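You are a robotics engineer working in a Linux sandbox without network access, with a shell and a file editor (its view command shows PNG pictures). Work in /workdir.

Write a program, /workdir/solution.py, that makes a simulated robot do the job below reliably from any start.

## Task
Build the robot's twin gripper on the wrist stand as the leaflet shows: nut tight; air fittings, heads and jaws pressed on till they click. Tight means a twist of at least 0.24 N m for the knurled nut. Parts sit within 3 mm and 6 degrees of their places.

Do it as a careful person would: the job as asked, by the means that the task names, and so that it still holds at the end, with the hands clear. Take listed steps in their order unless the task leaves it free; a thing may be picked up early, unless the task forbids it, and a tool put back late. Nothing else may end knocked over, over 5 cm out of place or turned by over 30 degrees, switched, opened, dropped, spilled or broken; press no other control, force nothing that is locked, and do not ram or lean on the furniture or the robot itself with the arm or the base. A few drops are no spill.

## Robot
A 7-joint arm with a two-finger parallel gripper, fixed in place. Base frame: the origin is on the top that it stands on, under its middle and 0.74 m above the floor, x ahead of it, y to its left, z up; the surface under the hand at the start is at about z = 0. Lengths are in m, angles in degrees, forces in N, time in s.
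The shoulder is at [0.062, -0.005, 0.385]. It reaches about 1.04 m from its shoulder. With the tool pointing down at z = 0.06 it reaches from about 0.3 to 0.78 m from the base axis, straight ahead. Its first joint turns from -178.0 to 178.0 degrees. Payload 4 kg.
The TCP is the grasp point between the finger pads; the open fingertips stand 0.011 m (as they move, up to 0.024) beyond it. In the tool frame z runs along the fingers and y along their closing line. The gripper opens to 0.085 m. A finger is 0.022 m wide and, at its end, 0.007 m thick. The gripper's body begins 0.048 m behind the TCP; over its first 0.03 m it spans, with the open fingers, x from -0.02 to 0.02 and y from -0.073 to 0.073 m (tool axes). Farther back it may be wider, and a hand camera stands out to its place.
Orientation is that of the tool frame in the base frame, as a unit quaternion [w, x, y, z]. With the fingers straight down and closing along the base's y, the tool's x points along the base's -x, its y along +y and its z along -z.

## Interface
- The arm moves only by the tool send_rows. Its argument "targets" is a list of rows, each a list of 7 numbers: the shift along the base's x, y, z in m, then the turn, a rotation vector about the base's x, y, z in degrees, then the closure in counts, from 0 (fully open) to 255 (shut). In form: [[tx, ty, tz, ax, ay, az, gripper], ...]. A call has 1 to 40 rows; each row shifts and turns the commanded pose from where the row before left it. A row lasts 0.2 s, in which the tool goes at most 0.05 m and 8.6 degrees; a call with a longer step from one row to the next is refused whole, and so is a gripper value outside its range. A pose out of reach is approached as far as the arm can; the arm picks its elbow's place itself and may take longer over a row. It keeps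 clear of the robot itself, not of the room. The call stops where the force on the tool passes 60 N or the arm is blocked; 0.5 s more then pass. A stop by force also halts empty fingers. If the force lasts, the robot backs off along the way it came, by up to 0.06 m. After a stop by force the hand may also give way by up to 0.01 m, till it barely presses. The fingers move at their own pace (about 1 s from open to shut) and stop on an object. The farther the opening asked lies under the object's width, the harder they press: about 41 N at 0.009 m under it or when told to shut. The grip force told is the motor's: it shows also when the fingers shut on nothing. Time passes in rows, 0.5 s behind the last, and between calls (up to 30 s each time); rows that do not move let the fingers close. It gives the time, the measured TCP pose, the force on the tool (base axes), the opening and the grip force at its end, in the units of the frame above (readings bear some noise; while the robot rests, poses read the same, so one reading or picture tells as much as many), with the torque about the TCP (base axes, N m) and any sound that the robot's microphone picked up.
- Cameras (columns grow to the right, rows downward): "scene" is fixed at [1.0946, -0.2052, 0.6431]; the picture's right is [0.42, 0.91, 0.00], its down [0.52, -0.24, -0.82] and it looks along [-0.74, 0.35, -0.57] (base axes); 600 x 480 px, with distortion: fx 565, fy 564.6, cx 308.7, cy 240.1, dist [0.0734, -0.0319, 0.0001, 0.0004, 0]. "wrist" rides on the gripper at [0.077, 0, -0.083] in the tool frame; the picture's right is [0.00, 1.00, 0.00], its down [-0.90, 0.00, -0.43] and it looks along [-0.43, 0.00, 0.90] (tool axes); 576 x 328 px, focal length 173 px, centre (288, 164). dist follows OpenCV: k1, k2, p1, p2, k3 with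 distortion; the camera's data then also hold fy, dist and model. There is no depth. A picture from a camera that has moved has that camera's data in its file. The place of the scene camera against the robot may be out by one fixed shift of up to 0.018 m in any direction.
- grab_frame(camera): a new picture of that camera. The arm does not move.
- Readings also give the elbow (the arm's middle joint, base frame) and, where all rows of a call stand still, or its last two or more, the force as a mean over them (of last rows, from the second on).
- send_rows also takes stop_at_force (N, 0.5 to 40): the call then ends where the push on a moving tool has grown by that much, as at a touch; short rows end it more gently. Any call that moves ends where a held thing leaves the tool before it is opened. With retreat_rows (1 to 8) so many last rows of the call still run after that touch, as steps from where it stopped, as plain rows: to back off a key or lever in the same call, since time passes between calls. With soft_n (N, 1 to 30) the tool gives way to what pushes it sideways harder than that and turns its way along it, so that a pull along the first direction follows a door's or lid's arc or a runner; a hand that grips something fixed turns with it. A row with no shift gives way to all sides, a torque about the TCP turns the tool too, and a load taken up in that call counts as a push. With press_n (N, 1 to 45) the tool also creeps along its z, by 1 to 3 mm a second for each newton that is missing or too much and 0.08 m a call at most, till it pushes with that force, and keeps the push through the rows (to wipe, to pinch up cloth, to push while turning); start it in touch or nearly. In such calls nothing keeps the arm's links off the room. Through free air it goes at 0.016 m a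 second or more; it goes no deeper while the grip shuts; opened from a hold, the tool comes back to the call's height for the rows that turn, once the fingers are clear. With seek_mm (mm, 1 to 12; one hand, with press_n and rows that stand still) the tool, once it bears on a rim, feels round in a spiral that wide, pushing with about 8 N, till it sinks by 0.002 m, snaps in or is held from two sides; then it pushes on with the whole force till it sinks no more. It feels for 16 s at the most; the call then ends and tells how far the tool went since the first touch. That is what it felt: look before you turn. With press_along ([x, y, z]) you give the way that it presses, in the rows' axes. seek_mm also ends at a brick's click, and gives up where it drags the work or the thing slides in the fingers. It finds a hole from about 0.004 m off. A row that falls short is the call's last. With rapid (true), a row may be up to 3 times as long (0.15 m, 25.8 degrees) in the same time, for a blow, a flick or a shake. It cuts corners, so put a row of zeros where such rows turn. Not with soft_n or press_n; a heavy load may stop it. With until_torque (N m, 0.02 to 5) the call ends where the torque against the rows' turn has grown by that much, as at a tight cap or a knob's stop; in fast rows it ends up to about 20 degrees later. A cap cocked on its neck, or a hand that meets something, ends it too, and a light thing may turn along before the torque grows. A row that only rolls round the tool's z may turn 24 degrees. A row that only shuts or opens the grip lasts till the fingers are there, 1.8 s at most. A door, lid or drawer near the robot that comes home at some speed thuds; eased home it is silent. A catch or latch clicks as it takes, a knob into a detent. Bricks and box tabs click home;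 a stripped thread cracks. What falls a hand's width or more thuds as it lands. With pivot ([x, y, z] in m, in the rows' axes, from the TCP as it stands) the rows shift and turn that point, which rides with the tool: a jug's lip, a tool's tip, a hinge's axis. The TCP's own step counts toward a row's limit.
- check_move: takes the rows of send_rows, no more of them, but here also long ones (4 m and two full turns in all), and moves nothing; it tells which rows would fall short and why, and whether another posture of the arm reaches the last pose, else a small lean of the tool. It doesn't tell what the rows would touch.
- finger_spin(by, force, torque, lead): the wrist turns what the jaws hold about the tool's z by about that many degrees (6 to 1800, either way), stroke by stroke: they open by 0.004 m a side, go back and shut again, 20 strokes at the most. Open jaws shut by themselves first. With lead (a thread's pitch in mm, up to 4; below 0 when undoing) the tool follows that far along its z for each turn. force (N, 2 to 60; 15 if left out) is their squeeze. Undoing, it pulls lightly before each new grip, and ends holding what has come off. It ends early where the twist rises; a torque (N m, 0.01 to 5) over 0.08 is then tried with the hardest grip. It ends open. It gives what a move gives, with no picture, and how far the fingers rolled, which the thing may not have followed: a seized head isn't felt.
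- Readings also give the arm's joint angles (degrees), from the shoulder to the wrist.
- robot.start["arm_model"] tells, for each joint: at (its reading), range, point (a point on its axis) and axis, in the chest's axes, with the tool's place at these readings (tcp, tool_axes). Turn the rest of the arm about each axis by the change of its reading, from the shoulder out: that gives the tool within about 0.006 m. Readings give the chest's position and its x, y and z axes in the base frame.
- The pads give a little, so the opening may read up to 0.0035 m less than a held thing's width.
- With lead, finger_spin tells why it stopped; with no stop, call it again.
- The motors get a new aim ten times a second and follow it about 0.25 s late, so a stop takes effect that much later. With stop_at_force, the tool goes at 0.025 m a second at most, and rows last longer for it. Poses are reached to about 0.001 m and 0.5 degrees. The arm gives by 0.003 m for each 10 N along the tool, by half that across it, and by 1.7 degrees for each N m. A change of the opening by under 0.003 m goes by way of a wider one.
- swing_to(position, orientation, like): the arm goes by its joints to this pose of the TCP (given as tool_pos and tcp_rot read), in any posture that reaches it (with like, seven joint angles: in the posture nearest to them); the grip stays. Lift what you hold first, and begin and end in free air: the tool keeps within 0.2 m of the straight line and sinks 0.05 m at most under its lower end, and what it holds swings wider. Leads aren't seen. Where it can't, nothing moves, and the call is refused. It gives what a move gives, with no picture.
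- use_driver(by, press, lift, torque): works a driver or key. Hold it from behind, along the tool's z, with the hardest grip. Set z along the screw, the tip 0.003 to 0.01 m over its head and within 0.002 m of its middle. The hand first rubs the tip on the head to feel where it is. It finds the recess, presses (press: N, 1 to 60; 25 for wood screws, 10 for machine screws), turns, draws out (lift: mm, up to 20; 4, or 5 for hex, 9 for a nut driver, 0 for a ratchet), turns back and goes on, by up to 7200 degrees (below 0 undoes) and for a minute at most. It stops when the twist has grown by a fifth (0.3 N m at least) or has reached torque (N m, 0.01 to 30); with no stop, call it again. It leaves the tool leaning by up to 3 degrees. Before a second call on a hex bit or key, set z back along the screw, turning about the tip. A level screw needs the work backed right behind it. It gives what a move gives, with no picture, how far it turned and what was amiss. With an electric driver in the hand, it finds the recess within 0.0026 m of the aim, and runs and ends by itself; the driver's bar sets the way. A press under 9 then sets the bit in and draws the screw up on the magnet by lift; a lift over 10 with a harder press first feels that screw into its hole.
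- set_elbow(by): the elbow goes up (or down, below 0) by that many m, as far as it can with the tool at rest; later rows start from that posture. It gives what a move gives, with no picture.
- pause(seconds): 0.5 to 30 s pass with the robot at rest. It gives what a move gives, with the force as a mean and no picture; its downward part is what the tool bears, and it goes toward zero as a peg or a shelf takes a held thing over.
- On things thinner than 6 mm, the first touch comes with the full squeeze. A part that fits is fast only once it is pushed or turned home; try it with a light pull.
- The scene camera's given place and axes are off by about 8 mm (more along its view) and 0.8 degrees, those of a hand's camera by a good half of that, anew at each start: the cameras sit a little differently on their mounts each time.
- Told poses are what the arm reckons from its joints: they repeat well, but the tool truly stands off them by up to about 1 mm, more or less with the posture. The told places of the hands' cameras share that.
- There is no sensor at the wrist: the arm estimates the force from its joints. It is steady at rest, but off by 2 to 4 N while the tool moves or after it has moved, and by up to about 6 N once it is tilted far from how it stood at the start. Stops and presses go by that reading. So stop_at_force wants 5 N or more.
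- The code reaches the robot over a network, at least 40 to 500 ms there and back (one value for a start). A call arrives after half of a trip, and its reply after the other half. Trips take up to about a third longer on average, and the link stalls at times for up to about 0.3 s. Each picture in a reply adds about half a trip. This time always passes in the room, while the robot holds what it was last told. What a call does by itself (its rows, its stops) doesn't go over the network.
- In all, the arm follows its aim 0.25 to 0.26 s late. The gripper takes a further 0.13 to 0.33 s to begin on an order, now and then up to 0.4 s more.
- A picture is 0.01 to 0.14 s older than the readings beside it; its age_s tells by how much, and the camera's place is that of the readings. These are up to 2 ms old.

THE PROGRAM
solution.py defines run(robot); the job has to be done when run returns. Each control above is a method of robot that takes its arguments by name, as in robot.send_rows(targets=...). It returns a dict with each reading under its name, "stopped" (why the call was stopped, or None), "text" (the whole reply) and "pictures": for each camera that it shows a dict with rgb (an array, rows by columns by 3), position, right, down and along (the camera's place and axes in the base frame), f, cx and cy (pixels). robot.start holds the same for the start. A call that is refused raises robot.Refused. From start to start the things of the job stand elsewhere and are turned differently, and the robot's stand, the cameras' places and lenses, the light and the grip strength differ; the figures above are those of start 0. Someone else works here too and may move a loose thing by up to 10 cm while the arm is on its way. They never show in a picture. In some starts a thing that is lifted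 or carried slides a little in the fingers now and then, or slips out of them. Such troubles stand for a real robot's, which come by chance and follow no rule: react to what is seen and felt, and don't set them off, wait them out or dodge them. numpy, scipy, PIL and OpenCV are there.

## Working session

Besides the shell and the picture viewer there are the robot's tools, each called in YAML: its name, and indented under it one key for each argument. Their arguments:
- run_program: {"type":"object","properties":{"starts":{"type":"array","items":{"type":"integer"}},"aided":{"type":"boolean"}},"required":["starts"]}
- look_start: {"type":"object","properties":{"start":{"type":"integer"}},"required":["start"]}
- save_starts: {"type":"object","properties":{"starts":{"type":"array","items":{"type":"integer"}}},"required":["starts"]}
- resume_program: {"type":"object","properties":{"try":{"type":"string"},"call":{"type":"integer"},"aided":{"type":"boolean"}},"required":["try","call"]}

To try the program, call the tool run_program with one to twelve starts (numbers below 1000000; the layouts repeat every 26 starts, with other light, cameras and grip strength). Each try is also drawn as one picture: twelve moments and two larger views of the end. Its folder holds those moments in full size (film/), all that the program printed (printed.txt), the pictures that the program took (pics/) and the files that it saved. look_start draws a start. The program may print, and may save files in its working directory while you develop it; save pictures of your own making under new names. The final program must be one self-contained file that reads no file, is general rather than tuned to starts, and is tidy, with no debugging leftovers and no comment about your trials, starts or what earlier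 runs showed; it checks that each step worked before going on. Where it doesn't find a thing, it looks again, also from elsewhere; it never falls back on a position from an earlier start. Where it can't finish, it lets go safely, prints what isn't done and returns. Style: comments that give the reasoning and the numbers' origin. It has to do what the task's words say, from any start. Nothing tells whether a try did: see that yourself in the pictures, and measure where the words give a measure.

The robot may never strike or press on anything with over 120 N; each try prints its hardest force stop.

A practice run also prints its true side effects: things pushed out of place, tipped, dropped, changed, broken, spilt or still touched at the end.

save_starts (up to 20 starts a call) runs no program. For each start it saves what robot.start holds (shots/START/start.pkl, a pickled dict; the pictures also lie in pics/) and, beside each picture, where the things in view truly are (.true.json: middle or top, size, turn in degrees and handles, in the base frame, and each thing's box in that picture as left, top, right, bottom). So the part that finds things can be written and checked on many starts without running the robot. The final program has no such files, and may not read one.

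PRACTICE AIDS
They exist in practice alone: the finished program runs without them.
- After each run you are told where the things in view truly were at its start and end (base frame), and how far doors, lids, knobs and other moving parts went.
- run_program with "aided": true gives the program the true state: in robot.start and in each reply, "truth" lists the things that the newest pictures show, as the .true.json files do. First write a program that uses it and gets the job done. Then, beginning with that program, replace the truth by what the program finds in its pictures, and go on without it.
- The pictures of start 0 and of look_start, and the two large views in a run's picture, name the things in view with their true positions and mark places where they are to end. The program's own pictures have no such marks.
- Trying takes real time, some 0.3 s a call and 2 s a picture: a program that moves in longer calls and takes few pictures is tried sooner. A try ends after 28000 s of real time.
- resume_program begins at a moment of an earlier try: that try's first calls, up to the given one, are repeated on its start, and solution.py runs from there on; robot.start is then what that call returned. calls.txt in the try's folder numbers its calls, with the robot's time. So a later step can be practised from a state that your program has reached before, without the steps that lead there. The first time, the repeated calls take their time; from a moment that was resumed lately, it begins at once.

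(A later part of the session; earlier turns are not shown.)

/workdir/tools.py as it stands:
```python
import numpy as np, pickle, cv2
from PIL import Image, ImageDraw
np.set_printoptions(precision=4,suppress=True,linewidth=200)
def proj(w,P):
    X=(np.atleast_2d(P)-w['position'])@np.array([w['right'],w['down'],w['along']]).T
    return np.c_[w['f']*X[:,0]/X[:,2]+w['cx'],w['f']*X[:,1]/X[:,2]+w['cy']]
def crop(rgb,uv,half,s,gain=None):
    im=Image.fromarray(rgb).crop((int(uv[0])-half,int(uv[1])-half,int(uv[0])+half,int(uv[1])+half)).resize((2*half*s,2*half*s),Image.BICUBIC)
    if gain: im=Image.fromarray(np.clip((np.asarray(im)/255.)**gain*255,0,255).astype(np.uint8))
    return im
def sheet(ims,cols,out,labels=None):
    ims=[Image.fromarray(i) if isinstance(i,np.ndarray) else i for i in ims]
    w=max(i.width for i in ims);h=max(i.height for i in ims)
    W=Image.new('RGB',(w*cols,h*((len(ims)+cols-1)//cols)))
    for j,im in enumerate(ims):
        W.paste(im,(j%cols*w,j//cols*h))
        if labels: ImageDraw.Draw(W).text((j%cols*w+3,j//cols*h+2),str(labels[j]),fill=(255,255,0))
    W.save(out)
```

```bash
cd /workdir && ls && cat build.sh && wc -l src/*.py && cat src/10_geometry.py src/15_colours.py
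```

```text
build.sh
col.py
core.py
dev.py
fitlib.py
kin.py
m1.py
m2.py
m3.py
m4.py
pics
runs
shots
solution.py
src
start0
t1.py
tools.py
v
#!/bin/bash
# usage: build.sh [test-run-file]  -> solution.py ; always refreshes core.py
cd /workdir
cat src/[0-9]*.py > core.py
if [ -n "$1" ]; then cat core.py "$1" > solution.py; else cp core.py solution.py; fi
python -c "import ast;ast.parse(open('solution.py').read())"
   86 src/10_geometry.py
   73 src/15_colours.py
  232 src/20_shapes.py
  166 src/30_vision.py
   95 src/35_things.py
  116 src/40_arm.py
  170 src/50_world.py
  938 total
"""Builds the twin gripper on the wrist stand, in the order of the leaflet.

Everything on the table is known by its shape alone. The hand camera finds each
thing by its colours, then fits its edges. The same shapes serve to plan grasps
and paths that touch nothing else. Every step is checked by what the robot
feels, hears and sees; a part that has been moved or has slipped out is looked
for again, stood up if need be, and fitted anew.

Lengths are in m and angles in degrees, except that shapes are written in mm.
Poses are 4 x 4 matrices.
"""
import itertools
from dataclasses import dataclass, field
from functools import lru_cache

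import cv2
import numpy as np
from scipy.spatial import ConvexHull
from scipy.spatial.transform import Rotation

MM = 0.001
norm = np.linalg.norm


class Trouble(Exception):
    """A step went wrong; the message says how."""


# ---------------------------------------------------------------- geometry

def shift(x=0.0, y=0.0, z=0.0):
    pose = np.eye(4)
    pose[:3, 3] = x, y, z
    return pose


def turn(axis, degrees):
    i, j = {"x": (1, 2), "y": (2, 0), "z": (0, 1)}[axis]
    cos, sin = np.cos(np.radians(degrees)), np.sin(np.radians(degrees))
    pose = np.eye(4)
    pose[i, i], pose[i, j], pose[j, i], pose[j, j] = cos, -sin, sin, cos
    return pose


def twist(offset, rotation_vector):
    pose = shift(*offset)
    pose[:3, :3] = cv2.Rodrigues(np.radians(np.array(rotation_vector, float)))[0]
    return pose


def inverse(pose):
    back = np.eye(4)
    back[:3, :3] = pose[:3, :3].T
    back[:3, 3] = -pose[:3, 3] @ pose[:3, :3]
    return back


def moved(pose, points):
    return points @ pose[:3, :3].T + pose[:3, 3]


def step_between(a, b):
    """The shift and the rotation vector, both in base axes, from pose a to pose b."""
    rotation = Rotation.from_matrix(b[:3, :3] @ a[:3, :3].T)
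    return b[:3, 3] - a[:3, 3], rotation.as_rotvec(degrees=True)


def nudged(pose, offset, rotation_vector=(0, 0, 0)):
    """The pose shifted, and turned about its own origin, in base axes."""
    result = twist(pose[:3, 3] + offset, rotation_vector)
    result[:3, :3] = result[:3, :3] @ pose[:3, :3]
    return result


def bearing(vector):
    return np.degrees(np.arctan2(vector[1], vector[0]))


def wrapped(degrees):
    return (degrees + 180) % 360 - 180


def angle_of(cosine):
    return np.degrees(np.arccos(np.clip(cosine, -1, 1)))


# ----------------------------------------------------------------- colours

# A colour is log(red/green), log(blue/green) and log(brightness), each less the table's,
# which cancels the light and the camera's cast. Each entry is (mean, spread), measured on
# pictures of the things: first for faces that look up, then for those that look sideways
# and pick up the table's green. The dowels' sides mirror it outright.
STEEL_TOP = (0.21, 0.17, 0.15), (0.035, 0.03, 0.4)
MATERIALS = {
    "steel": (STEEL_TOP, ((0.08, 0.08, -0.35), (0.08, 0.07, 0.3))),
    "mirror": (STEEL_TOP, ((0.0, 0.025, -0.4), (0.05, 0.035, 0.18))),
    "black": (((0.18, 0.2, -0.95), (0.06, 0.06, 0.3)), ((-0.02, 0.05, -1.5), (0.09, 0.08, 0.4))),
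    "white": (((0.22, 0.11, 0.6), (0.03, 0.025, 0.2)), ((0.19, 0.08, 0.05), (0.04, 0.03, 0.3))),
    "paper": (((0.25, 0.08, 0.45), (0.03, 0.025, 0.3)), ((0.24, 0.09, 0.1), (0.05, 0.04, 0.45))),
    "brass": (((0.43, -0.72, -0.3), (0.08, 0.22, 0.25)), ((0.2, -0.6, -0.7), (0.12, 0.3, 0.3))),
    "teal": (((-0.28, 0.01, -0.1), (0.13, 0.05, 0.2)), ((-0.2, -0.05, -0.4), (0.14, 0.1, 0.25))),
    "blue": (((-0.12, 0.65, -0.4), (0.16, 0.18, 0.3)), ((-0.28, 0.65, -0.8), (0.15, 0.2, 0.3))),
    "orange": (((0.8, -0.35, -0.25), (0.17, 0.25, 0.3)), ((0.75, -0.55, -0.7), (0.2, 0.3, 0.35))),
    "hole": (((0.15, 0.05, -1.0), (0.2, 0.4, 0.6)),) * 2,
}
# The table itself, by share of its area: lit, in shadow, and under a lamp's glare.
TABLE_COLOURS = ((0.72, (0, 0, 0), (0.022, 0.018, 0.12)),
                 (0.22, (-0.01, 0, -0.45), (0.03, 0.025, 0.33)),
                 (0.06, (0.04, 0.03, 0.15), (0.03, 0.025, 0.15)))
ODD_COLOUR = 0.02       # the density of anything else: a share of 0.3 over the whole range
# Colours are looked up in bins, which are finest near the table's own tint.
TINTS = 0.1 * np.sinh(np.linspace(-3.3, 3.3, 49))
SHADES = np.linspace(-2.4, 1.2, 25)


def colour_tables():
    """For each bin: how well it agrees with each material (-1 to 1), and if it is no table.

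    Rows go by material, sideways and then upward. Bin 0 stands for a pixel that tells nothing.
    """
    bins = np.stack(np.meshgrid(TINTS, TINTS, SHADES, indexing="ij"), -1).reshape(-1, 3)

    def density(mean, spread):
        return np.exp(-(((bins - mean) / spread) ** 2).sum(1) / 2) / np.prod(spread) / 15.75

    table = sum(share * density(*colour) for share, *colour in TABLE_COLOURS)
    rows = []
    for top, side in MATERIALS.values():
        for upward in (0.25, 0.85):
            own = upward * density(*top) + (1 - upward) * density(*side)
            rows.append((own - table - ODD_COLOUR) / (own + table + ODD_COLOUR))
    agreement, foreign = np.array(rows, np.float32), table < ODD_COLOUR
    agreement[:, 0], foreign[0] = 0, False
    return agreement, foreign


AGREEMENT, FOREIGN = colour_tables()


def colour_bins(image):
    """Each pixel's colour bin, the table's brightness, and a mask of the bare table."""
    logs = np.log(image + 6)        # the 6 calms the grain of dark pixels
    red, blue, shade = logs[..., 0] - logs[..., 1], logs[..., 2] - logs[..., 1], logs.mean(2)
    # Under every cast the table is greener than this, and nothing else of any size is.
    green = (red < -0.1) & (blue < 0.03) & (red + blue < -0.25) & (image[..., 1] > 20)
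    if green.mean() < 0.005:
        return np.zeros(green.shape, np.uint16), float(image.mean()), green
    red, blue = red - np.median(red[green]), blue - np.median(blue[green])
    bare = green & (np.hypot(red, blue) < 0.06)
    # The arm casts wide soft shadows, so brightness is judged against the table nearby.
    sums = np.dstack([bare * shade, bare]).astype(np.float32)[::4, ::4]
    sums = cv2.GaussianBlur(sums, (0, 0), 8) + np.float32([np.median(shade[green]), 1]) / 50
    shade = shade - cv2.resize(sums[..., 0] / sums[..., 1], shade.shape[::-1])
    index = [np.searchsorted((marks[1:] + marks[:-1]) / 2, values)
             for marks, values in ((TINTS, red), (TINTS, blue), (SHADES, shade))]
    bins = np.ravel_multi_index(index, (len(TINTS), len(TINTS), len(SHADES)))
    return bins.astype(np.uint16), float(np.median(image[..., 1][green])), bare
```

```bash
cd /workdir && cat src/20_shapes.py
```

```text
# ------------------------------------------------------------------ shapes

class Solid:
    """A union of convex pieces, each given by its corners in mm."""

    def __init__(self, pieces):
        self.hulls = [ConvexHull(np.array(piece) * MM) for piece in pieces]
        faces = [np.unique(hull.equations.round(7), axis=0) for hull in self.hulls]
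        self.planes = np.vstack(faces).astype(np.float32)
        self.first = np.cumsum([0] + [len(f) for f in faces[:-1]])
        self.corners = np.vstack([hull.points for hull in self.hulls])
        self.middle = (self.corners.min(0) + self.corners.max(0)) / 2
        self.radius = norm(self.corners - self.middle, axis=1).max()

    def heights(self, points):
        """How far each point (columns) lies above each face (rows)."""
        return self.planes[:, :3] @ points.T.astype(np.float32) + self.planes[:, 3:]

    def gaps(self, points):
        """Distance of each point from each piece: below 0 inside, too small near corners."""
        return np.maximum.reduceat(self.heights(points), self.first)

    def hides(self, points, eye):
        """Whether the line from each point to the eye runs through a piece."""
        # The pieces are shrunk a little, so that a face doesn't hide its own points.
        start = self.heights(points) + 0.3 * MM
        fall = start - (self.heights(eye[None]) + 0.3 * MM)
        crossing = start / np.where(np.abs(fall) < 1e-9, 1e-9, fall)
        enter = np.maximum.reduceat(np.where(fall > -1e-9, crossing, 0), self.first)
        leave = np.minimum.reduceat(np.where(fall <= -1e-9, crossing, 1), self.first)
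        return (np.maximum(enter, 0) < np.minimum(leave, 1)).any(0)


class Shape(Solid):
    """A solid of (material, corners) pieces, with points every `step` mm on faces and edges."""

    def __init__(self, pieces, step):
        super().__init__([corners for _, corners in pieces])
        self.step = step * MM
        faces, edges = [], []
        for index, hull in enumerate(self.hulls):
            points, normals = self._face_points(hull)
            bare = self.gaps(points + 0.05 * MM * normals).min(0) > 0
            material = np.full(len(points), list(MATERIALS).index(pieces[index][0]))
            faces.append([a[bare] for a in (points, normals, material)])
            samples = self._edge_points(hull)
            gaps = self.gaps(samples[0])
            gaps[index] = 1
            # Where two pieces of one material meet, the seam doesn't show.
            alike = np.array([piece[0] == pieces[index][0] for piece in pieces])
            bare = (gaps > np.where(alike, 0.02 * MM, -0.02 * MM)[:, None]).all(0)
            edges.append([a[bare] for a in samples])
        self.skin, self.normals, self.materials = map(np.concatenate, zip(*faces))
        self.edges, self.runs, self.flanks = map(np.concatenate, zip(*edges))
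        self.sharp = (self.flanks[:, 0] * self.flanks[:, 1]).sum(1) < np.cos(np.radians(25))
        self.cloud = np.vstack([self.skin, self.edges[self.sharp]])

    def _face_points(self, hull):
        a, b, c = hull.points[hull.simplices].transpose(1, 0, 2)
        areas = np.cumsum(norm(np.cross(b - a, c - a), axis=1) / 2)
        count = np.arange(0.5, areas[-1] / self.step ** 2)
        which = np.searchsorted(areas, count * self.step ** 2)
        # Multiples of these two numbers (the R2 sequence) cover a square evenly.
        uv = count[:, None] * [0.7548777, 0.5698403] % 1
        uv = np.where(uv.sum(1, keepdims=True) > 1, 1 - uv, uv)
        points = a[which] + uv[:, :1] * (b - a)[which] + uv[:, 1:] * (c - a)[which]
        return points, hull.equations[which, :3]

    def _edge_points(self, hull):
        """Points on the edges, the piece of edge each stands for, and both faces' normals."""
        samples = []
        for face, corner in itertools.product(range(len(hull.simplices)), range(3)):
            other = hull.neighbors[face, corner]
            flanks = hull.equations[[face, other], :3]
            if other > face and flanks[0] @ flanks[1] < 0.9999:
                a, b = hull.points[np.delete(hull.simplices[face], corner)]
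                count = max(1, round(norm(b - a) / self.step))
                samples += [(a + (b - a) * (i + 0.5) / count, (b - a) / count, flanks)
                            for i in range(count)]
        return [np.array(column) for column in zip(*samples)]

    def outline(self, eye):
        """Indices of the edge points that show from the eye: creases and silhouettes."""
        facing = ((eye - self.edges)[:, None] * self.flanks).sum(2) > 0
        shown = np.flatnonzero((facing[:, 0] != facing[:, 1]) | (self.sharp & facing[:, 0]))
        return shown[~self.hides(self.edges[shown], eye)]


def prism(outline, bottom, top):
    return [(x, y, z) for x, y in outline for z in (bottom, top)]


def block(length, width, bottom, top, x=0, y=0, cut=0):
    """An upright box whose four upright edges are cut off by `cut`."""
    a, b = length / 2, width / 2
    quarter = {(a - cut, b), (a, b - cut)}
    return prism([(x + i * u, y + j * v) for u, v in quarter
                  for i in (-1, 1) for j in (-1, 1)], bottom, top)


def lathe(*profile, x=0, y=0, sides=24):
    """A turned piece from its (radius, height) profile."""
    angles = np.arange(sides) * 2 * np.pi / sides
    return [(x + r * np.cos(a), y + r * np.sin(a), z) for r, z in profile for a in angles]


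def bore(radius, height, x=0, y=0):
    """The mouth of a hole: a disc that barely stands out of the face it lies in."""
    return "hole", lathe((radius, height - 0.1), (radius, height + 0.1), x=x, y=y, sides=16)


def tenon(length, width, bottom, top, chamfer, x=0, y=0):
    return "steel", (block(length, width, bottom, top - chamfer, x, y)
                     + block(length - 2 * chamfer, width - 2 * chamfer, bottom, top, x, y))


# All sizes below were measured by fitting these shapes to close pictures of
# the things. Each origin is the middle of the underside.

def stand_shape():
    """The big dowel hole, and so the blue side, lies toward -x."""
    return Shape([("steel", block(130, 110, 0, 10, cut=12)),
                  ("steel", lathe((33, 10), (33, 42))),
                  ("steel", lathe((46.6, 42), (46.6, 60), sides=48)),
                  ("steel", lathe((5, 60), (5, 95), (4, 96))),
                  bore(9.1, 60, x=-31), bore(7, 60, x=31)]
                 + [bore(2.4, 13, x, y) for x in (-50, 50) for y in (-40, 40)], 4)


def leaflet_shape():
    """A card that leans back over its foot; it is read from -y."""
    return Shape([("paper", [(x, y, z) for x in (-210, 210)
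                             for y, z in ((-96, 2), (-92, 0), (50, 265), (54, 263))]),
                  ("paper", block(420, 186, 0, 3, y=3))], 8)


def holder_shape():
    return Shape([("paper", block(194, 50, 0, 16, cut=5))], 5)


def dowel_shape(radius):
    return Shape([("mirror", lathe((radius - 1.25, 0), (radius, 1.25),
                                   (radius, 30.75), (radius - 1.25, 32)))], 1.5)


def bar_shape():
    pieces = [("steel", block(254, 44, 0, 12, cut=6))]
    for colour, x in (("blue", -69.6), ("orange", 69.6)):
        pieces += [(colour, block(42.4, 44.2, -0.1, 12.1, x)),
                   tenon(16, 28, 12, 21, 2, np.sign(x) * 69)]
    holes = ((4.15, -113), (8.2, -31), (5.45, 0), (6.2, 31), (4.15, 113))
    return Shape(pieces + [bore(radius, 12, x) for radius, x in holes], 3)


def washer_shape():
    return Shape([("black", lathe((15, 0), (15, 10))), bore(6, 0), bore(6, 10)], 2)


def nut_shape():
    return Shape([("brass", lathe((10, 0), (10, 9))), ("brass", lathe((17.5, 9), (17.5, 22))),
                  bore(5.4, 0), bore(5.4, 22)], 2)


def fitting_shape():
    """Stem, hexagon (taken as round, as its turn doesn't matter), barrel and cap."""
    return Shape([("brass", lathe((3, 0), (3, 11))), ("brass", lathe((8.2, 11), (8.2, 21.6))),
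                  ("brass", lathe((7, 21.6), (7, 33))), ("teal", lathe((7.6, 33), (7.6, 37))),
                  bore(2.9, 37)], 1.5)


def head_shape(colour):
    pieces = [(colour, block(42, 84, 0, 31, cut=3) + block(42, 82, 0, 32, cut=3)),
              ("black", block(22.8, 76, 32, 34))]
    for y in (-28, 28):
        pieces += [("steel", block(28, 24, 34, 44.2, y=y)), tenon(14, 8.3, 44.2, 55, 1.3, y=y)]
    return Shape(pieces, 2.5)


def jaw_shape(colour):
    """A foot and, above it, two wedges that leave a vee on either side."""
    wedge = [(0, 4), (9.7, 9), (14, 9), (14, -9), (9.7, -9), (0, -4)]
    return Shape([(colour, block(28, 18, 0, 16))]
                 + [(colour, prism([(side * x, y) for x, y in wedge], 16, 44))
                    for side in (-1, 1)], 2)


def mount_shape():
    """What carries the arm, in the base frame: pedestal, plate, the arm's foot and a post."""
    return Shape([("black", lathe((110, 0), (110, 70))),
                  ("black", block(212, 347, 68, 101, 15, 38)),
                  ("white", lathe((52, 100), (52, 400), x=60)),
                  ("black", lathe((46, 100), (46, 112), x=-60, y=160)),
                  ("blue", lathe((30, 100), (30, 900), x=-60, y=160))], 8)


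def fingertip(opening):
    """How far the fingertips stand beyond the TCP: each swings on a link 57.1 mm long."""
    return 0.011 + np.sqrt(0.0571 ** 2 - (opening / 2 - 0.0049) ** 2) - 0.0435


@lru_cache(maxsize=None)
def _hand(opening, whole):
    half, tip = opening / 2, fingertip(opening * MM) / MM
    swing = np.arctan2(44, 37) - np.arctan2(tip + 32.5, half - 4.9)
    knuckle = 30.6 + 32 * np.cos(-0.19 - swing), -83.5 + 32 * np.sin(-0.19 - swing)
    # Outlines of one finger in the tool's y and z, each with its half width in x.
    finger = [(11, [(half, tip), (half + 7, tip), (half + 11, tip - 10), (half + 13, tip - 37.5),
                    (half, tip - 37.5)]),
              (13.5, [(half + 1, tip - 37), (half + 14, tip - 37), (half + 31, tip - 47),
                      (half + 31, tip - 57), (half + 1, tip - 50)]),
              (19.5, [(half + 2, tip - 39), (half + 13, tip - 39), (half + 31, tip - 52),
                      (knuckle[0] + 8, knuckle[1] + 4), (knuckle[0] + 8, knuckle[1] - 8),
                      (20, -92), (7, -77)])]
    pieces = [[(x, side * y, z) for y, z in outline for x in (-depth, depth)]
              for side in (-1, 1) for depth, outline in finger]
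    pieces.append(block(76, 76, -90, -68, cut=16))             # palm
    if whole:
        pieces += [lathe((46, -330), (46, -85), sides=8),      # gripper body and wrist
                   block(74, 36, -128, -82, x=67),             # hand camera
                   block(50, 100, -175, -132, x=58),           # the arm's own camera
                   block(30, 40, -132, -83, x=-44)]            # plug
    return Solid(pieces)


def hand(opening, whole=True):
    """The hand in the tool frame, from the given sizes and from pictures of it.

    Unless whole, only as much of it as the hand camera sees.
    """
    return _hand(int(round(opening / MM)), whole)
```

```bash
cd /workdir && cat src/30_vision.py src/35_things.py
```

```text
# ---------------------------------------------------------------- pictures

# The hand camera as the task gives it; it is tilted by 25.5 degrees toward the fingers.
CAMERA_MOUNT = shift(0.077, 0, -0.084) @ turn("y", -25.5) @ turn("z", 90)


class Camera:
    """Where the hand camera sits on the tool; calibrated anew at each start."""

    def __init__(self):
        self.mount = CAMERA_MOUNT


class View:
    """A picture of the hand camera, with the tool's pose and opening at that moment."""

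    def __init__(self, picture, camera, tool, opening):
        self.camera, self.tool, self.opening = camera, tool, opening
        self.focal = picture["f"]
        self.centre = np.array([picture["cx"], picture["cy"]]) - 0.5   # as an array index
        self.size = np.array(picture["rgb"].shape[1::-1])
        self.image = cv2.GaussianBlur(picture["rgb"].astype(np.float32), (0, 0), 0.6)
        self.colours, self.brightness, self.bare = colour_bins(self.image)

    @property
    def pose(self):
        return self.tool @ self.camera.mount

    def pixels(self, points):
        """Where points in the camera's frame show; those behind it land far outside."""
        return self.focal * points[..., :2] / np.maximum(points[..., 2:], 1e-4) + self.centre

    def locate(self, points):
        """Row and column of points in the base frame, and whether they are in the picture."""
        pixels = np.rint(self.pixels(moved(inverse(self.pose), points))).astype(int)
        kept = np.clip(pixels, 2, self.size - 3)
        return (kept[..., 1], kept[..., 0]), (pixels == kept).all(-1)

    def paint(self, mask, solid, pose):
        """Marks the pixels that a solid covers."""
        to_camera = inverse(self.pose) @ pose
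        for hull in solid.hulls:
            corners = moved(to_camera, hull.points)
            if corners[:, 2].min() < 0.01:
                # Cut off what is behind the camera, along lines between the corners.
                steps = np.linspace(0, 1, 12)[:, None, None, None]
                corners = (corners + steps * (corners[:, None] - corners)).reshape(-1, 3)
                corners = corners[corners[:, 2] > 0.01]
            if len(corners):
                outline = cv2.convexHull(np.rint(self.pixels(corners)).astype(np.int32))
                cv2.fillConvexPoly(mask, outline, 1)

    def find_edges(self, pixels, normals, reach):
        """The offset along each normal to the best edge within reach, and its contrast."""
        offsets = np.arange(-reach - 1, reach + 1.01, 0.25)
        lines = pixels[:, None] + offsets[:, None] * normals[:, None]
        sideways = normals[:, None, ::-1] * [-0.7, 0.7]
        profiles = sum(cv2.remap(self.image, (lines + k * sideways).astype(np.float32), None,
                                 cv2.INTER_CUBIC) for k in (-1, 0, 1)) / 3
        slope = norm(profiles[:, 4:] - profiles[:, :-4], axis=2) / self.brightness
        before, here, after = slope[:, :-2], slope[:, 1:-1], slope[:, 2:]
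        offsets = offsets[3:-3]
        merit = here * ((here > before) & (here >= after)) * np.exp(-(offsets / reach) ** 2)
        best = np.arange(len(pixels)), merit.argmax(1)
        bend = np.minimum(before[best] - 2 * here[best] + after[best], -1e-9)
        offset = offsets[best[1]] + 0.125 * (before[best] - after[best]) / bend
        contrast = here[best] * (merit[best] > 0)
        return offset * (contrast > 0), contrast


@dataclass
class Sighting:
    """A shape in a view. `place` turns the unknowns into its pose in the camera's frame."""
    view: View
    shape: Shape
    place: callable
    others: list        # (solid, pose in the base frame) of all that may hide it

    def edge_points(self, unknowns):
        """Indices of the shape's edge points that should show in the picture."""
        place = self.place(unknowns)
        shown = self.shape.outline(inverse(place)[:3, 3])
        points = moved(place, self.shape.edges[shown])
        pixels = self.view.pixels(points)
        free = ((pixels > 4) & (pixels < self.view.size - 5)).all(1)
        fingers = hand(self.view.opening, whole=False), self.view.tool
        sight = place[:3, :3] @ self.shape.middle + place[:3, 3]
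        for solid, pose in self.others + [fingers]:
            back = inverse(pose) @ self.view.pose
            middle = moved(inverse(back), solid.middle)
            nearest = np.clip(middle @ sight / (sight @ sight), 0, 1) * sight
            if free.any() and norm(middle - nearest) < solid.radius + self.shape.radius:
                free[free] = ~solid.hides(moved(back, points[free]), back[:3, 3])
        return shown[free]


def fit_edges(sightings, spread, reaches):
    """Finds the unknowns that lay the shapes' edges on those in the pictures.

    The unknowns start at 0 and are expected within `spread`. Each round looks for edges
    within the next of `reaches` (pixels). Returns the unknowns and the share of the
    shapes' edges that the pictures bear out.
    """
    spread = np.array(spread, float)
    scaled, borne_out = np.zeros(len(spread)), 0.0
    for reach in reaches:
        slopes, misses, shares, contrasts = [], [], [], []
        for sighting in sightings:
            unknowns, view, shape = scaled * spread, sighting.view, sighting.shape
            shown = sighting.edge_points(unknowns)
            if len(shown) == 0:
                continue
            points, place = shape.edges[shown], sighting.place(unknowns)
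            pixels = view.pixels(moved(place, points))
            runs = view.pixels(moved(place, points + shape.runs[shown])) - pixels
            lengths = norm(runs, axis=1) + 1e-9
            normals = runs[:, ::-1] * [-1, 1] / lengths[:, None]
            miss, contrast = view.find_edges(pixels, normals, reach)
            # Points nearer than 2 pixels tell the same; grain alone gives a contrast of 0.03.
            share = np.minimum(lengths / 2, 1)
            shares.append(share)
            contrasts.append(contrast)
            misses.append(miss)
            slopes.append(np.column_stack([
                ((view.pixels(moved(sighting.place(unknowns + step), points)) - pixels)
                 * normals).sum(1) * 100 for step in np.diag(spread / 100)]))
        if not misses:
            return scaled * spread, 0.0
        slope, miss, share, contrast = map(np.concatenate, (slopes, misses, shares, contrasts))
        weight = share * np.clip((contrast - 0.035) / 0.1, 0, 1)
        change, noise = np.zeros(len(spread)), max(reach / 4, 0.4)
        for _ in range(6):
            # Cauchy weights: shadows and chamfers give edges that aren't in the shapes.
            trust = weight / (noise ** 2 + (miss - slope @ change) ** 2) / 4
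            change = np.linalg.solve((slope.T * trust) @ slope + np.eye(len(spread)),
                                     (slope.T * trust) @ miss - scaled)
        scaled = scaled + change
        met = (contrast > 0.05) & (np.abs(miss - slope @ change) < 0.8)
        borne_out = share[met].sum() / share.sum()
    return scaled * spread, borne_out


def match_colours(shape, poses, evidence, count):
    """How well the shape's colours agree with the pictures, for each of the poses.

    `evidence` pairs views with their colour bins, and `count` points of the surface are
    tried. Returns three sums over pixels: the agreement, the area that could be judged,
    and the area that faces the cameras.
    """
    chosen = np.linspace(0, len(shape.skin) - 1, count).astype(int)
    patch = shape.step ** 2 * len(shape.skin) / count
    axes = np.float32(poses[:, :3, :3].transpose(0, 2, 1))
    points = np.float32(shape.skin[chosen] @ axes + poses[:, None, :3, 3])
    normals = np.float32(shape.normals[chosen]) @ axes
    rows = 2 * shape.materials[chosen] + (normals[..., 2] > 0.45)
    sums = np.zeros((3, len(poses)))
    for view, colours in evidence:
        rays = np.float32(view.pose[:3, 3]) - points
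        area = (np.maximum(np.einsum("pnk,pnk->pn", rays, normals), 0)
                * np.einsum("pnk,pnk->pn", rays, rays) ** -1.5 * patch * view.focal ** 2)
        where, inside = view.locate(points)
        bins = colours[where] * inside
        sums += [(area * factor).sum(1) for factor in (AGREEMENT[rows, bins], bins > 0, 1)]
    return sums


# ------------------------------------------------------------------ things

@dataclass
class Grip:
    """A way to hold a part: the pads close on its upright axis between two heights."""
    across: float           # bearing of the closing line, in the part's own frame
    width: float            # these four in mm
    low: float
    high: float
    offset: float = 0       # along the part's x, for a long part
    cost: float = 0         # how much worse than the best way it holds


@dataclass(eq=False)
class Kind:
    name: str
    shape: Shape
    period: int                 # it looks the same after this turn; 15 stands for round
    grips: tuple = ()
    falls: tuple = ()           # (axis, degrees) of the other ways it can come to lie
    reversible: bool = False    # whether it is the same upside down
    clicks: bool = False
    sunk: float = 0             # mm: how much of it the fingers must leave free at its seat
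    lead_in: float = 0          # mm: how far above its seat it first meets the assembly

    def rests(self):
        """Its poses at rest on the table, upright first, each with its middle over 0."""
        result = []
        for axis, degrees in (("x", 0),) + self.falls:
            corners = moved(turn(axis, degrees), self.shape.corners)
            x, y, _ = moved(turn(axis, degrees), self.shape.middle)
            result.append(shift(-x, -y, -corners[:, 2].min()) @ turn(axis, degrees))
        return result

    def twins(self, reversed_too=False):
        """The motions that map it onto itself."""
        turns = [turn("z", degrees) for degrees in range(0, 360, self.period)]
        if reversed_too and self.reversible:
            over = shift(z=2 * self.shape.middle[2]) @ turn("y", 180)
            turns += [over @ one for one in turns]
        return turns


@dataclass(eq=False)
class Thing:
    kind: Kind
    pose: np.ndarray = None     # None while it isn't known, or is in the hand
    seated: bool = False
    tries: list = field(default_factory=list)       # tool poses from which a grasp failed

    @property
    def middle(self):
        return moved(self.pose, self.kind.shape.middle)


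SIDE, END, OVER = ("y", 90), ("x", 90), ("y", 180)
LEAFLET = Kind("leaflet", leaflet_shape(), 360)
STAND = Kind("wrist stand", stand_shape(), 180)
HOLDER = Kind("dowel holder", holder_shape(), 180)
MOUNT = Kind("robot's mount", mount_shape(), 360)
THICK_DOWEL, THIN_DOWEL = (
    Kind(name, dowel_shape(width / 2), 15, (Grip(90, width, 1.5, 30.5),), (SIDE,),
         reversible=True, sunk=13, lead_in=13)
    for name, width in (("thick dowel", 16), ("thin dowel", 12)))
BAR = Kind("carrier bar", bar_shape(), 360,
           tuple(Grip(across, 44, 0, 12, offset, abs(offset) / 15)
                 for across in (90, -90) for offset in (0, 20, -20, 40, -40, 70, -70)),
           (("x", 180),), lead_in=36)
WASHER = Kind("thick washer", washer_shape(), 15, (Grip(90, 30, 0, 10),), (SIDE,),
              reversible=True, lead_in=24)
NUT = Kind("knurled nut", nut_shape(), 15, (Grip(90, 35.5, 9, 22),), (SIDE, OVER),
           sunk=6, lead_in=5)
FITTING = Kind("air fitting", fitting_shape(), 15, (Grip(90, 15, 22, 37),), (SIDE, OVER),
               clicks=True, sunk=11, lead_in=10)
BLUE_HEAD, ORANGE_HEAD = (
    Kind(colour + " gripper head", head_shape(colour), 180,
         (Grip(0, 42, 4, 31), Grip(90, 64.3, 45, 54, cost=3)), (SIDE, END, OVER),
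         clicks=True, sunk=15, lead_in=9)
    for colour in ("blue", "orange"))
BLACK_JAW, WHITE_JAW = (
    Kind(colour + " vee jaw", jaw_shape(colour), 180,
         (Grip(0, 28, 12, 43), Grip(90, 18, 2, 16, cost=1)), (END, SIDE, OVER),
         clicks=True, lead_in=11)
    for colour in ("black", "white"))

# The leaflet's steps, each with the part's seat in the stand's frame (mm, from the shapes
# and from where the parts come to rest). The nut's seat is where it meets the thread.
STEPS = [(kind, shift(x * MM, y * MM, z * MM)) for kind, x, y, z in (
    (THICK_DOWEL, -31, 0, 47), (THIN_DOWEL, 31, 0, 47), (BAR, 0, 0, 60), (WASHER, 0, 0, 72),
    (NUT, 0, 0, 91), (FITTING, -113, 0, 62), (FITTING, 113, 0, 62),
    (BLUE_HEAD, -69, 0, 72), (ORANGE_HEAD, 69, 0, 72),
    (BLACK_JAW, -69, -28, 116), (BLACK_JAW, -69, 28, 116),
    (WHITE_JAW, 69, -28, 116), (WHITE_JAW, 69, 28, 116))]
```

```bash
cd /workdir && cat src/40_arm.py src/50_world.py; cat dev.py t1.py
```

```text
# --------------------------------------------------------------------- arm

# The arm's lengths, read off its arm_model: shoulder to elbow, elbow to wrist, wrist to TCP.
SHOULDER = np.array([0.06, 0.0, 0.385])
UPPER_ARM, FOREARM, WRIST_TO_TCP = 0.4208, 0.3143, 0.3095
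FULL_OPENING = 0.085
OPENING_PER_COUNT = 0.000337        # measured; close to the same all along the stroke
POINTING_DOWN = turn("x", 180)


def stance_of(pose):
    """A tool pose in terms that suit the arm, so that paths straight in them are easy for it.

    They are the wrist's bearing and distance from the shoulder's axis, the TCP's height,
    the tool's lean (two parts of a rotation vector) and its spin. At spin 0 the hand
    camera faces away from the robot; the last joint ends at a spin of about 175.
    """
    wrist = pose[:3, 3] - WRIST_TO_TCP * pose[:3, 2] - SHOULDER
    local = turn("z", -bearing(wrist)) @ pose
    hinge = np.array([local[1, 2], -local[0, 2], 0])
    lean = hinge / max(norm(hinge), 1e-9) * angle_of(-local[2, 2])
    spin = bearing((twist((0, 0, 0), -lean) @ local)[:, 0])
    return np.array([bearing(wrist), norm(wrist[:2]), pose[2, 3], lean[0], lean[1], spin])


def pose_of(stance):
    heading, distance, height, lean_x, lean_y, spin = stance
    pose = (turn("z", heading) @ twist((distance, 0, 0), (lean_x, lean_y, 0))
            @ turn("z", spin) @ POINTING_DOWN)
    pose[:2, 3] += SHOULDER[:2] + WRIST_TO_TCP * pose[:2, 2]
    pose[2, 3] = height
    return pose


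def elbow_and_wrist(pose):
    """Where they are with the elbow straight up; None if a joint would be near its end."""
    wrist = pose[:3, 3] - WRIST_TO_TCP * pose[:3, 2]
    span = norm(wrist - SHOULDER)
    # These spans bend the elbow by 140 and 15 degrees; its range is 2 to 145.
    if not 0.271 < span < 0.729:
        return None
    out = (wrist - SHOULDER) / span
    up = np.array([0, 0, 1]) - out[2] * out
    along = (UPPER_ARM ** 2 - FOREARM ** 2 + span ** 2) / (2 * span)
    elbow = SHOULDER + along * out + np.sqrt(UPPER_ARM ** 2 - along ** 2) * up / norm(up)
    # The wrist bends by 117 degrees at most.
    if angle_of((wrist - elbow) @ pose[:3, 2] / FOREARM) > 110:
        return None
    return elbow, wrist


def paced(poses, stride, swing):
    """Poses along the given ones, a row apart, that start and end gently.

    A row covers at most `stride` m and `swing` degrees.
    """
    steps = [step_between(a, b) for a, b in zip(poses, poses[1:])]
    marks = np.cumsum([0] + [max(norm(s) / stride, norm(r) / swing, 1e-6) for s, r in steps])
    count = max(1, int(marks[-1]))
    while True:
        pace = np.minimum(np.minimum(np.arange(1, count + 1), np.arange(count, 0, -1)) / 3, 1)
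        if pace.sum() >= marks[-1]:
            break
        count += 1
    result = []
    for mark in np.cumsum(pace) / pace.sum() * marks[-1]:
        i = min(np.searchsorted(marks, mark) - 1, len(steps) - 1)
        part = (mark - marks[i]) / (marks[i + 1] - marks[i])
        result.append(nudged(poses[i], steps[i][0] * part, steps[i][1] * part))
    return result


class Arm:
    """The robot's controls, in terms of tool poses."""

    def __init__(self, robot):
        self.robot = robot
        self.closure = 0
        self.sounds = ""
        self.note(robot.start)
        self.aim = self.pose        # the commanded pose, which the rows shift

    def note(self, reply):
        w, x, y, z = reply["tcp_rot"]
        self.pose = shift(*reply["tool_pos"])
        self.pose[:3, :3] = Rotation.from_quat([x, y, z, w]).as_matrix()
        self.opening = reply["width"]
        self.joints = reply["joint angles"]
        self.force = np.array(reply["wrist_force"])
        self.sounds += str(reply.get("heard") or "")
        self.reply = reply
        return reply["stopped"]

    def rows(self, poses):
        return [[*map(float, np.concatenate(step_between(a, b))), self.closure]
                for a, b in zip([self.aim] + poses, poses)]

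    def follow(self, poses, **guard):
        """Goes through the poses, one a row. Returns why it stopped early, or None."""
        for first in range(0, len(poses), 40):
            batch = poses[first:first + 40]
            stopped = self.note(self.robot.send_rows(targets=self.rows(batch), **guard))
            if stopped:
                self.aim = self.pose
                return stopped
            self.aim = batch[-1]
        return None

    def stance(self):
        """The present stance, its spin counted on the side that the last joint is wound to."""
        stance = stance_of(self.aim)
        wound = self.joints[6] + self.joints[4] * np.cos(np.radians(self.joints[5]))
        stance[5] = wound + wrapped(stance[5] - wound)
        return stance


# ------------------------------------------------------------------- world

def inside(polygon, points):
    """How far the points lie inside a convex outline, given by its sides' equations."""
    return -(points[..., :2] @ polygon[:, :2].T + polygon[:, 2]).max(-1)


def table_points(bare, focal, centre, pose):
    """Where the bare table of a picture lies, as far out as the arm can get."""
    solid = cv2.erode(bare.astype(np.uint8), np.ones((9, 9), np.uint8))
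    rows, columns = np.nonzero(solid[::4, ::4])
    rays = np.column_stack([(4 * np.column_stack([columns, rows]) - centre) / focal,
                            np.ones(len(rows))]) @ pose[:3, :3].T
    rays = rays[rays[:, 2] < -0.3 * norm(rays, axis=1)]
    points = (pose[:3, 3] - rays * pose[2, 3] / rays[:, 2:])[:, :2]
    return points[norm(points, axis=1) < 1.3]


def table_grid(table, step):
    """Points of the table's top within the arm's reach, a step apart."""
    marks = np.arange(-1.1, 1.1, step)
    points = np.stack(np.meshgrid(marks, marks, [0.0]), -1).reshape(-1, 3)
    points = points[norm(points[:, :2] - SHOULDER[:2], axis=1) < 1.04]
    return points[inside(table, points) > 0]


class World:
    """What is known of the table and the things on it, and the pictures it rests on."""

    def __init__(self):
        self.camera = Camera()
        self.views = []
        self.table_corners, self.table = np.zeros((0, 2)), None
        self.leaflet, self.stand = Thing(LEAFLET), Thing(STAND)
        self.parts = [Thing(kind) for kind, _ in STEPS]
        self.things = [Thing(MOUNT, np.eye(4)), self.leaflet, self.stand, Thing(HOLDER)]
        self.things += self.parts

    def known(self, *but):
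        return [thing for thing in self.things if thing.pose is not None and thing not in but]

    def missing(self):
        return [thing for thing in self.things if thing.pose is None]

    def widen_table(self, points):
        points = np.vstack([self.table_corners, points])
        if len(points) > 3:
            hull = ConvexHull(points)
            self.table_corners, self.table = points[hull.vertices], hull.equations

    def add_view(self, view):
        # A dozen pictures cover the table twice over; older ones only cost time.
        self.views = self.views[-11:] + [view]
        self.widen_table(table_points(view.bare, view.focal, view.centre, view.pose))

    def evidence(self, view, *but):
        """The view's colour bins, blank where the hand, known things or the room show."""
        blank = np.zeros(view.colours.shape, np.uint8)
        view.paint(blank, hand(view.opening, whole=False), view.tool)
        for thing in self.known(*but):
            view.paint(blank, thing.kind.shape, thing.pose)
        top = np.zeros_like(blank)
        view.paint(top, Solid([prism(self.table_corners / MM, -1, 0)]), np.eye(4))
        return view, view.colours * (cv2.dilate(blank | (top == 0), np.ones((5, 5))) == 0)

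    def sightings(self, thing, views, place):
        """The thing in these views, for fit_edges; `place` turns unknowns into its pose."""
        others = [(other.kind.shape, other.pose) for other in self.known(thing)]
        return [Sighting(view, thing.kind.shape,
                         lambda x, back=inverse(view.pose): back @ place(x), others)
                for view in views]

    def refit(self, thing, pose, views, reaches, doubt=0.004):
        """The pose shifted and turned on the table to fit the edges, and the share that fits."""
        centre = moved(pose, thing.kind.shape.middle)
        is_round = thing.kind.period == 15 and abs(pose[2, 2]) > 0.99

        def place(x):
            return (shift(*(centre + [x[0], x[1], 0])) @ turn("z", x[2]) @ shift(*-centre)
                    @ pose)

        swing = 0.01 if is_round else np.degrees(doubt / thing.kind.shape.radius)
        unknowns, share = fit_edges(self.sightings(thing, views, place),
                                    (doubt, doubt, swing), reaches)
        return place(unknowns), share

    def strangers(self, evidence):
        """Points of the table above which the pictures show something not yet known."""
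        points = table_grid(self.table, 0.003)
        found = np.zeros(len(points), bool)
        # Of a dowel only the top differs from the table, so two heights are tried.
        for height in (0.010, 0.031):
            raised, votes, total = points + [0, 0, height], 0, 1e-9
            for view, colours in evidence:
                where, seen = view.locate(raised)
                bins = colours[where] * seen
                weight = (bins > 0) / ((raised - view.pose[:3, 3]) ** 2).sum(1) ** 2
                votes, total = votes + weight * FOREIGN[bins], total + weight
            found |= votes / total > 0.55
        return points[found]

    def best_guess(self, kind, rest, seeds, evidence):
        """The pose of a kind, resting so over one of the seeds, that its colours suit best."""
        shape = kind.shape
        footprint = np.ptp(moved(rest, shape.corners)[:, :2], axis=0)
        step = np.clip(footprint.min() / 4, 0.003, 0.025)
        seeds = seeds[np.unique(np.rint(seeds / step), axis=0, return_index=True)[1]]
        period = kind.period if rest[2, 2] > 0.99 else 360
        swing = min(np.degrees(step / footprint.max()) * 3, 30)
        yaws = np.arange(0, period, swing) if period > 15 else np.zeros(1)

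        def poses_at(spots):
            poses = np.array([turn("z", yaw) @ rest for yaw in np.unique(spots[:, 2])])
            poses = poses[np.unique(spots[:, 2], return_inverse=True)[1]]
            poses[:, :2, 3] += spots[:, :2]
            return poses

        def scores(spots, count):
            return np.concatenate([match_colours(shape, poses_at(batch), evidence, count)[0]
                                   for batch in np.array_split(spots, len(spots) // 2000 + 1)])

        spots = np.column_stack([np.repeat(seeds[:, :2], len(yaws), 0),
                                 np.tile(yaws, len(seeds))])
        spots = spots[np.argsort(-scores(spots, 60))[:60]]
        spots = spots[np.argsort(-scores(spots, 300))[:3]]
        moves = np.array(list(itertools.product((-step, 0, step), (-step, 0, step),
                                                (-swing, 0, swing) if period > 15 else (0,))))
        for scale in (1 / 2, 1 / 2, 1 / 4, 1 / 8):
            spots = (spots[:, None] + moves * scale).reshape(-1, 3)
            spots = spots[[scores(spots, 300).argmax()]]
        return poses_at(spots)[0]

    def recognise(self, things, fallen=False):
        """Looks for these things in the pictures at hand. `fallen`: not only upright."""
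        for _ in things:
            evidence = [self.evidence(view) for view in self.views]
            seeds = self.strangers(evidence)
            wanted = {thing.kind: thing for thing in things if thing.pose is None}
            guesses = []
            for kind, thing in wanted.items() if len(seeds) else ():
                for rest in kind.rests()[:None if fallen else 1]:
                    pose = self.best_guess(kind, rest, seeds, evidence)
                    guesses.append(self.judge(thing, pose, evidence))
            # What explains the most pixels goes first: a small shape can hide in a big thing.
            taken = []
            for score, thing, pose in sorted(guesses, key=lambda guess: -guess[0]):
                middle = moved(pose, thing.kind.shape.middle)
                if score > 0 and thing.pose is None and all(
                        norm(middle - other.middle)
                        > other.kind.shape.radius + thing.kind.shape.radius + 0.02
                        for other in taken):
                    thing.pose = pose
                    taken.append(thing)
            if not taken:
                return

    def judge(self, thing, pose, evidence):
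        """Fits a guess to the edges. Its score is 0 unless colours and edges bear it out."""
        shape = thing.kind.shape
        sums = np.array([match_colours(shape, pose[None], [one], 300)[:, 0] for one in evidence])
        best = [evidence[i][0] for i in np.argsort(-sums[:, 1])[:4] if sums[i, 1] > 0]
        pose, share = self.refit(thing, pose, best, (4, 2.5, 1.5))
        agreement, judged, _ = match_colours(shape, pose[None], evidence, 600)[:, 0]
        in_sight = (sums[:, 1] / sums[:, 2]).max()
        DEBUG(thing, pose, agreement, judged, share, in_sight)
        good = judged > 20 and in_sight > 0.3 and agreement > 0.3 * judged and share > 0.45
        return agreement * good, thing, pose


def DEBUG(*a): pass
from tools import *
import core
from core import *
import glob,time
KINDS={k.name:k for k in vars(core).values() if isinstance(k,Kind)}
def tpose(t): return shift(t['centre'][0],t['centre'][1],t['foot_top_z'][0])@turn('z',t['yaw'])
def truths(L):
    out=[]
    for l in L:
        for t in l['truth'] or []:
            if not any(o['name']==t['name'] and norm(np.array(o['centre'])-t['centre'])<0.004 for o in out): out.append(t)
    return out
def error(kind,pose,T):
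    ts=[t for t in T if t['name']==kind.name]
    if not ts: return None
    m=moved(pose,kind.shape.middle); t=min(ts,key=lambda t:norm(t['centre']-m))
    p=kind.period; return ((m-t['centre'])[:2]*1000).round(1).tolist(), (0 if p==15 else round(float((bearing(pose[:,0])-t['yaw']+p/2)%p-p/2),1))
def overlay(view,items,scale=2,gamma=.6):
    im=Image.fromarray(((view.image/255.).clip(0,1)**gamma*255).astype('u1'));im=im.resize((im.width*scale,im.height*scale),Image.BICUBIC);D=ImageDraw.Draw(im)
    for i,(sh,T) in enumerate(items):
        s=Sighting(view,sh,lambda x:inverse(view.pose)@T,[o for j,o in enumerate(items) if j!=i])
        k=s.edge_points(None)
        for u in (view.pixels(moved(s.place(0),sh.edges[k]))+.5)*scale: D.point([u[0],u[1]],fill=(255,0,0))
    return im
import sys
from dev import *
M=pickle.load(open('v/mounts.pkl','rb'))
for f in list(M)[int(sys.argv[1]):int(sys.argv[2])]:
    L=pickle.load(open(f,'rb')); W=World(); T=truths(L); t=time.time()
    for l in L: W.add_view(View(l['pic'],W.camera,l['pose'],l['width']))
    def dbg(th,pose,a,j,s,i):
        if len(sys.argv)>3: print('   ',th.kind.name,pose[:2,3].round(3),error(th.kind,pose,T),round(a),round(a/max(j,1),2),round(s,2),round(i,2))
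    core.DEBUG=dbg
    W.recognise([W.leaflet]); W.recognise([W.stand]); t1=time.time()-t
    W.camera.mount=M[f]
    for th in (W.leaflet,W.stand):
        if th.pose is not None: th.pose=W.refit(th,th.pose,W.views,(6,4,2))[0]
    W.recognise(W.missing())
    print(f,round(t1,1),round(time.time()-t,1),'missing',[th.kind.name for th in W.missing()],'stand',None if W.stand.pose is None else (W.stand.pose[:2,3].round(3),round(bearing(W.stand.pose[:,0]))))
    for th in W.known()[1:]:
        e=error(th.kind,th.pose,T)
        if e and (norm(e[0])>3 or abs(e[1])>6): print('  BAD',th.kind.name,e)
```

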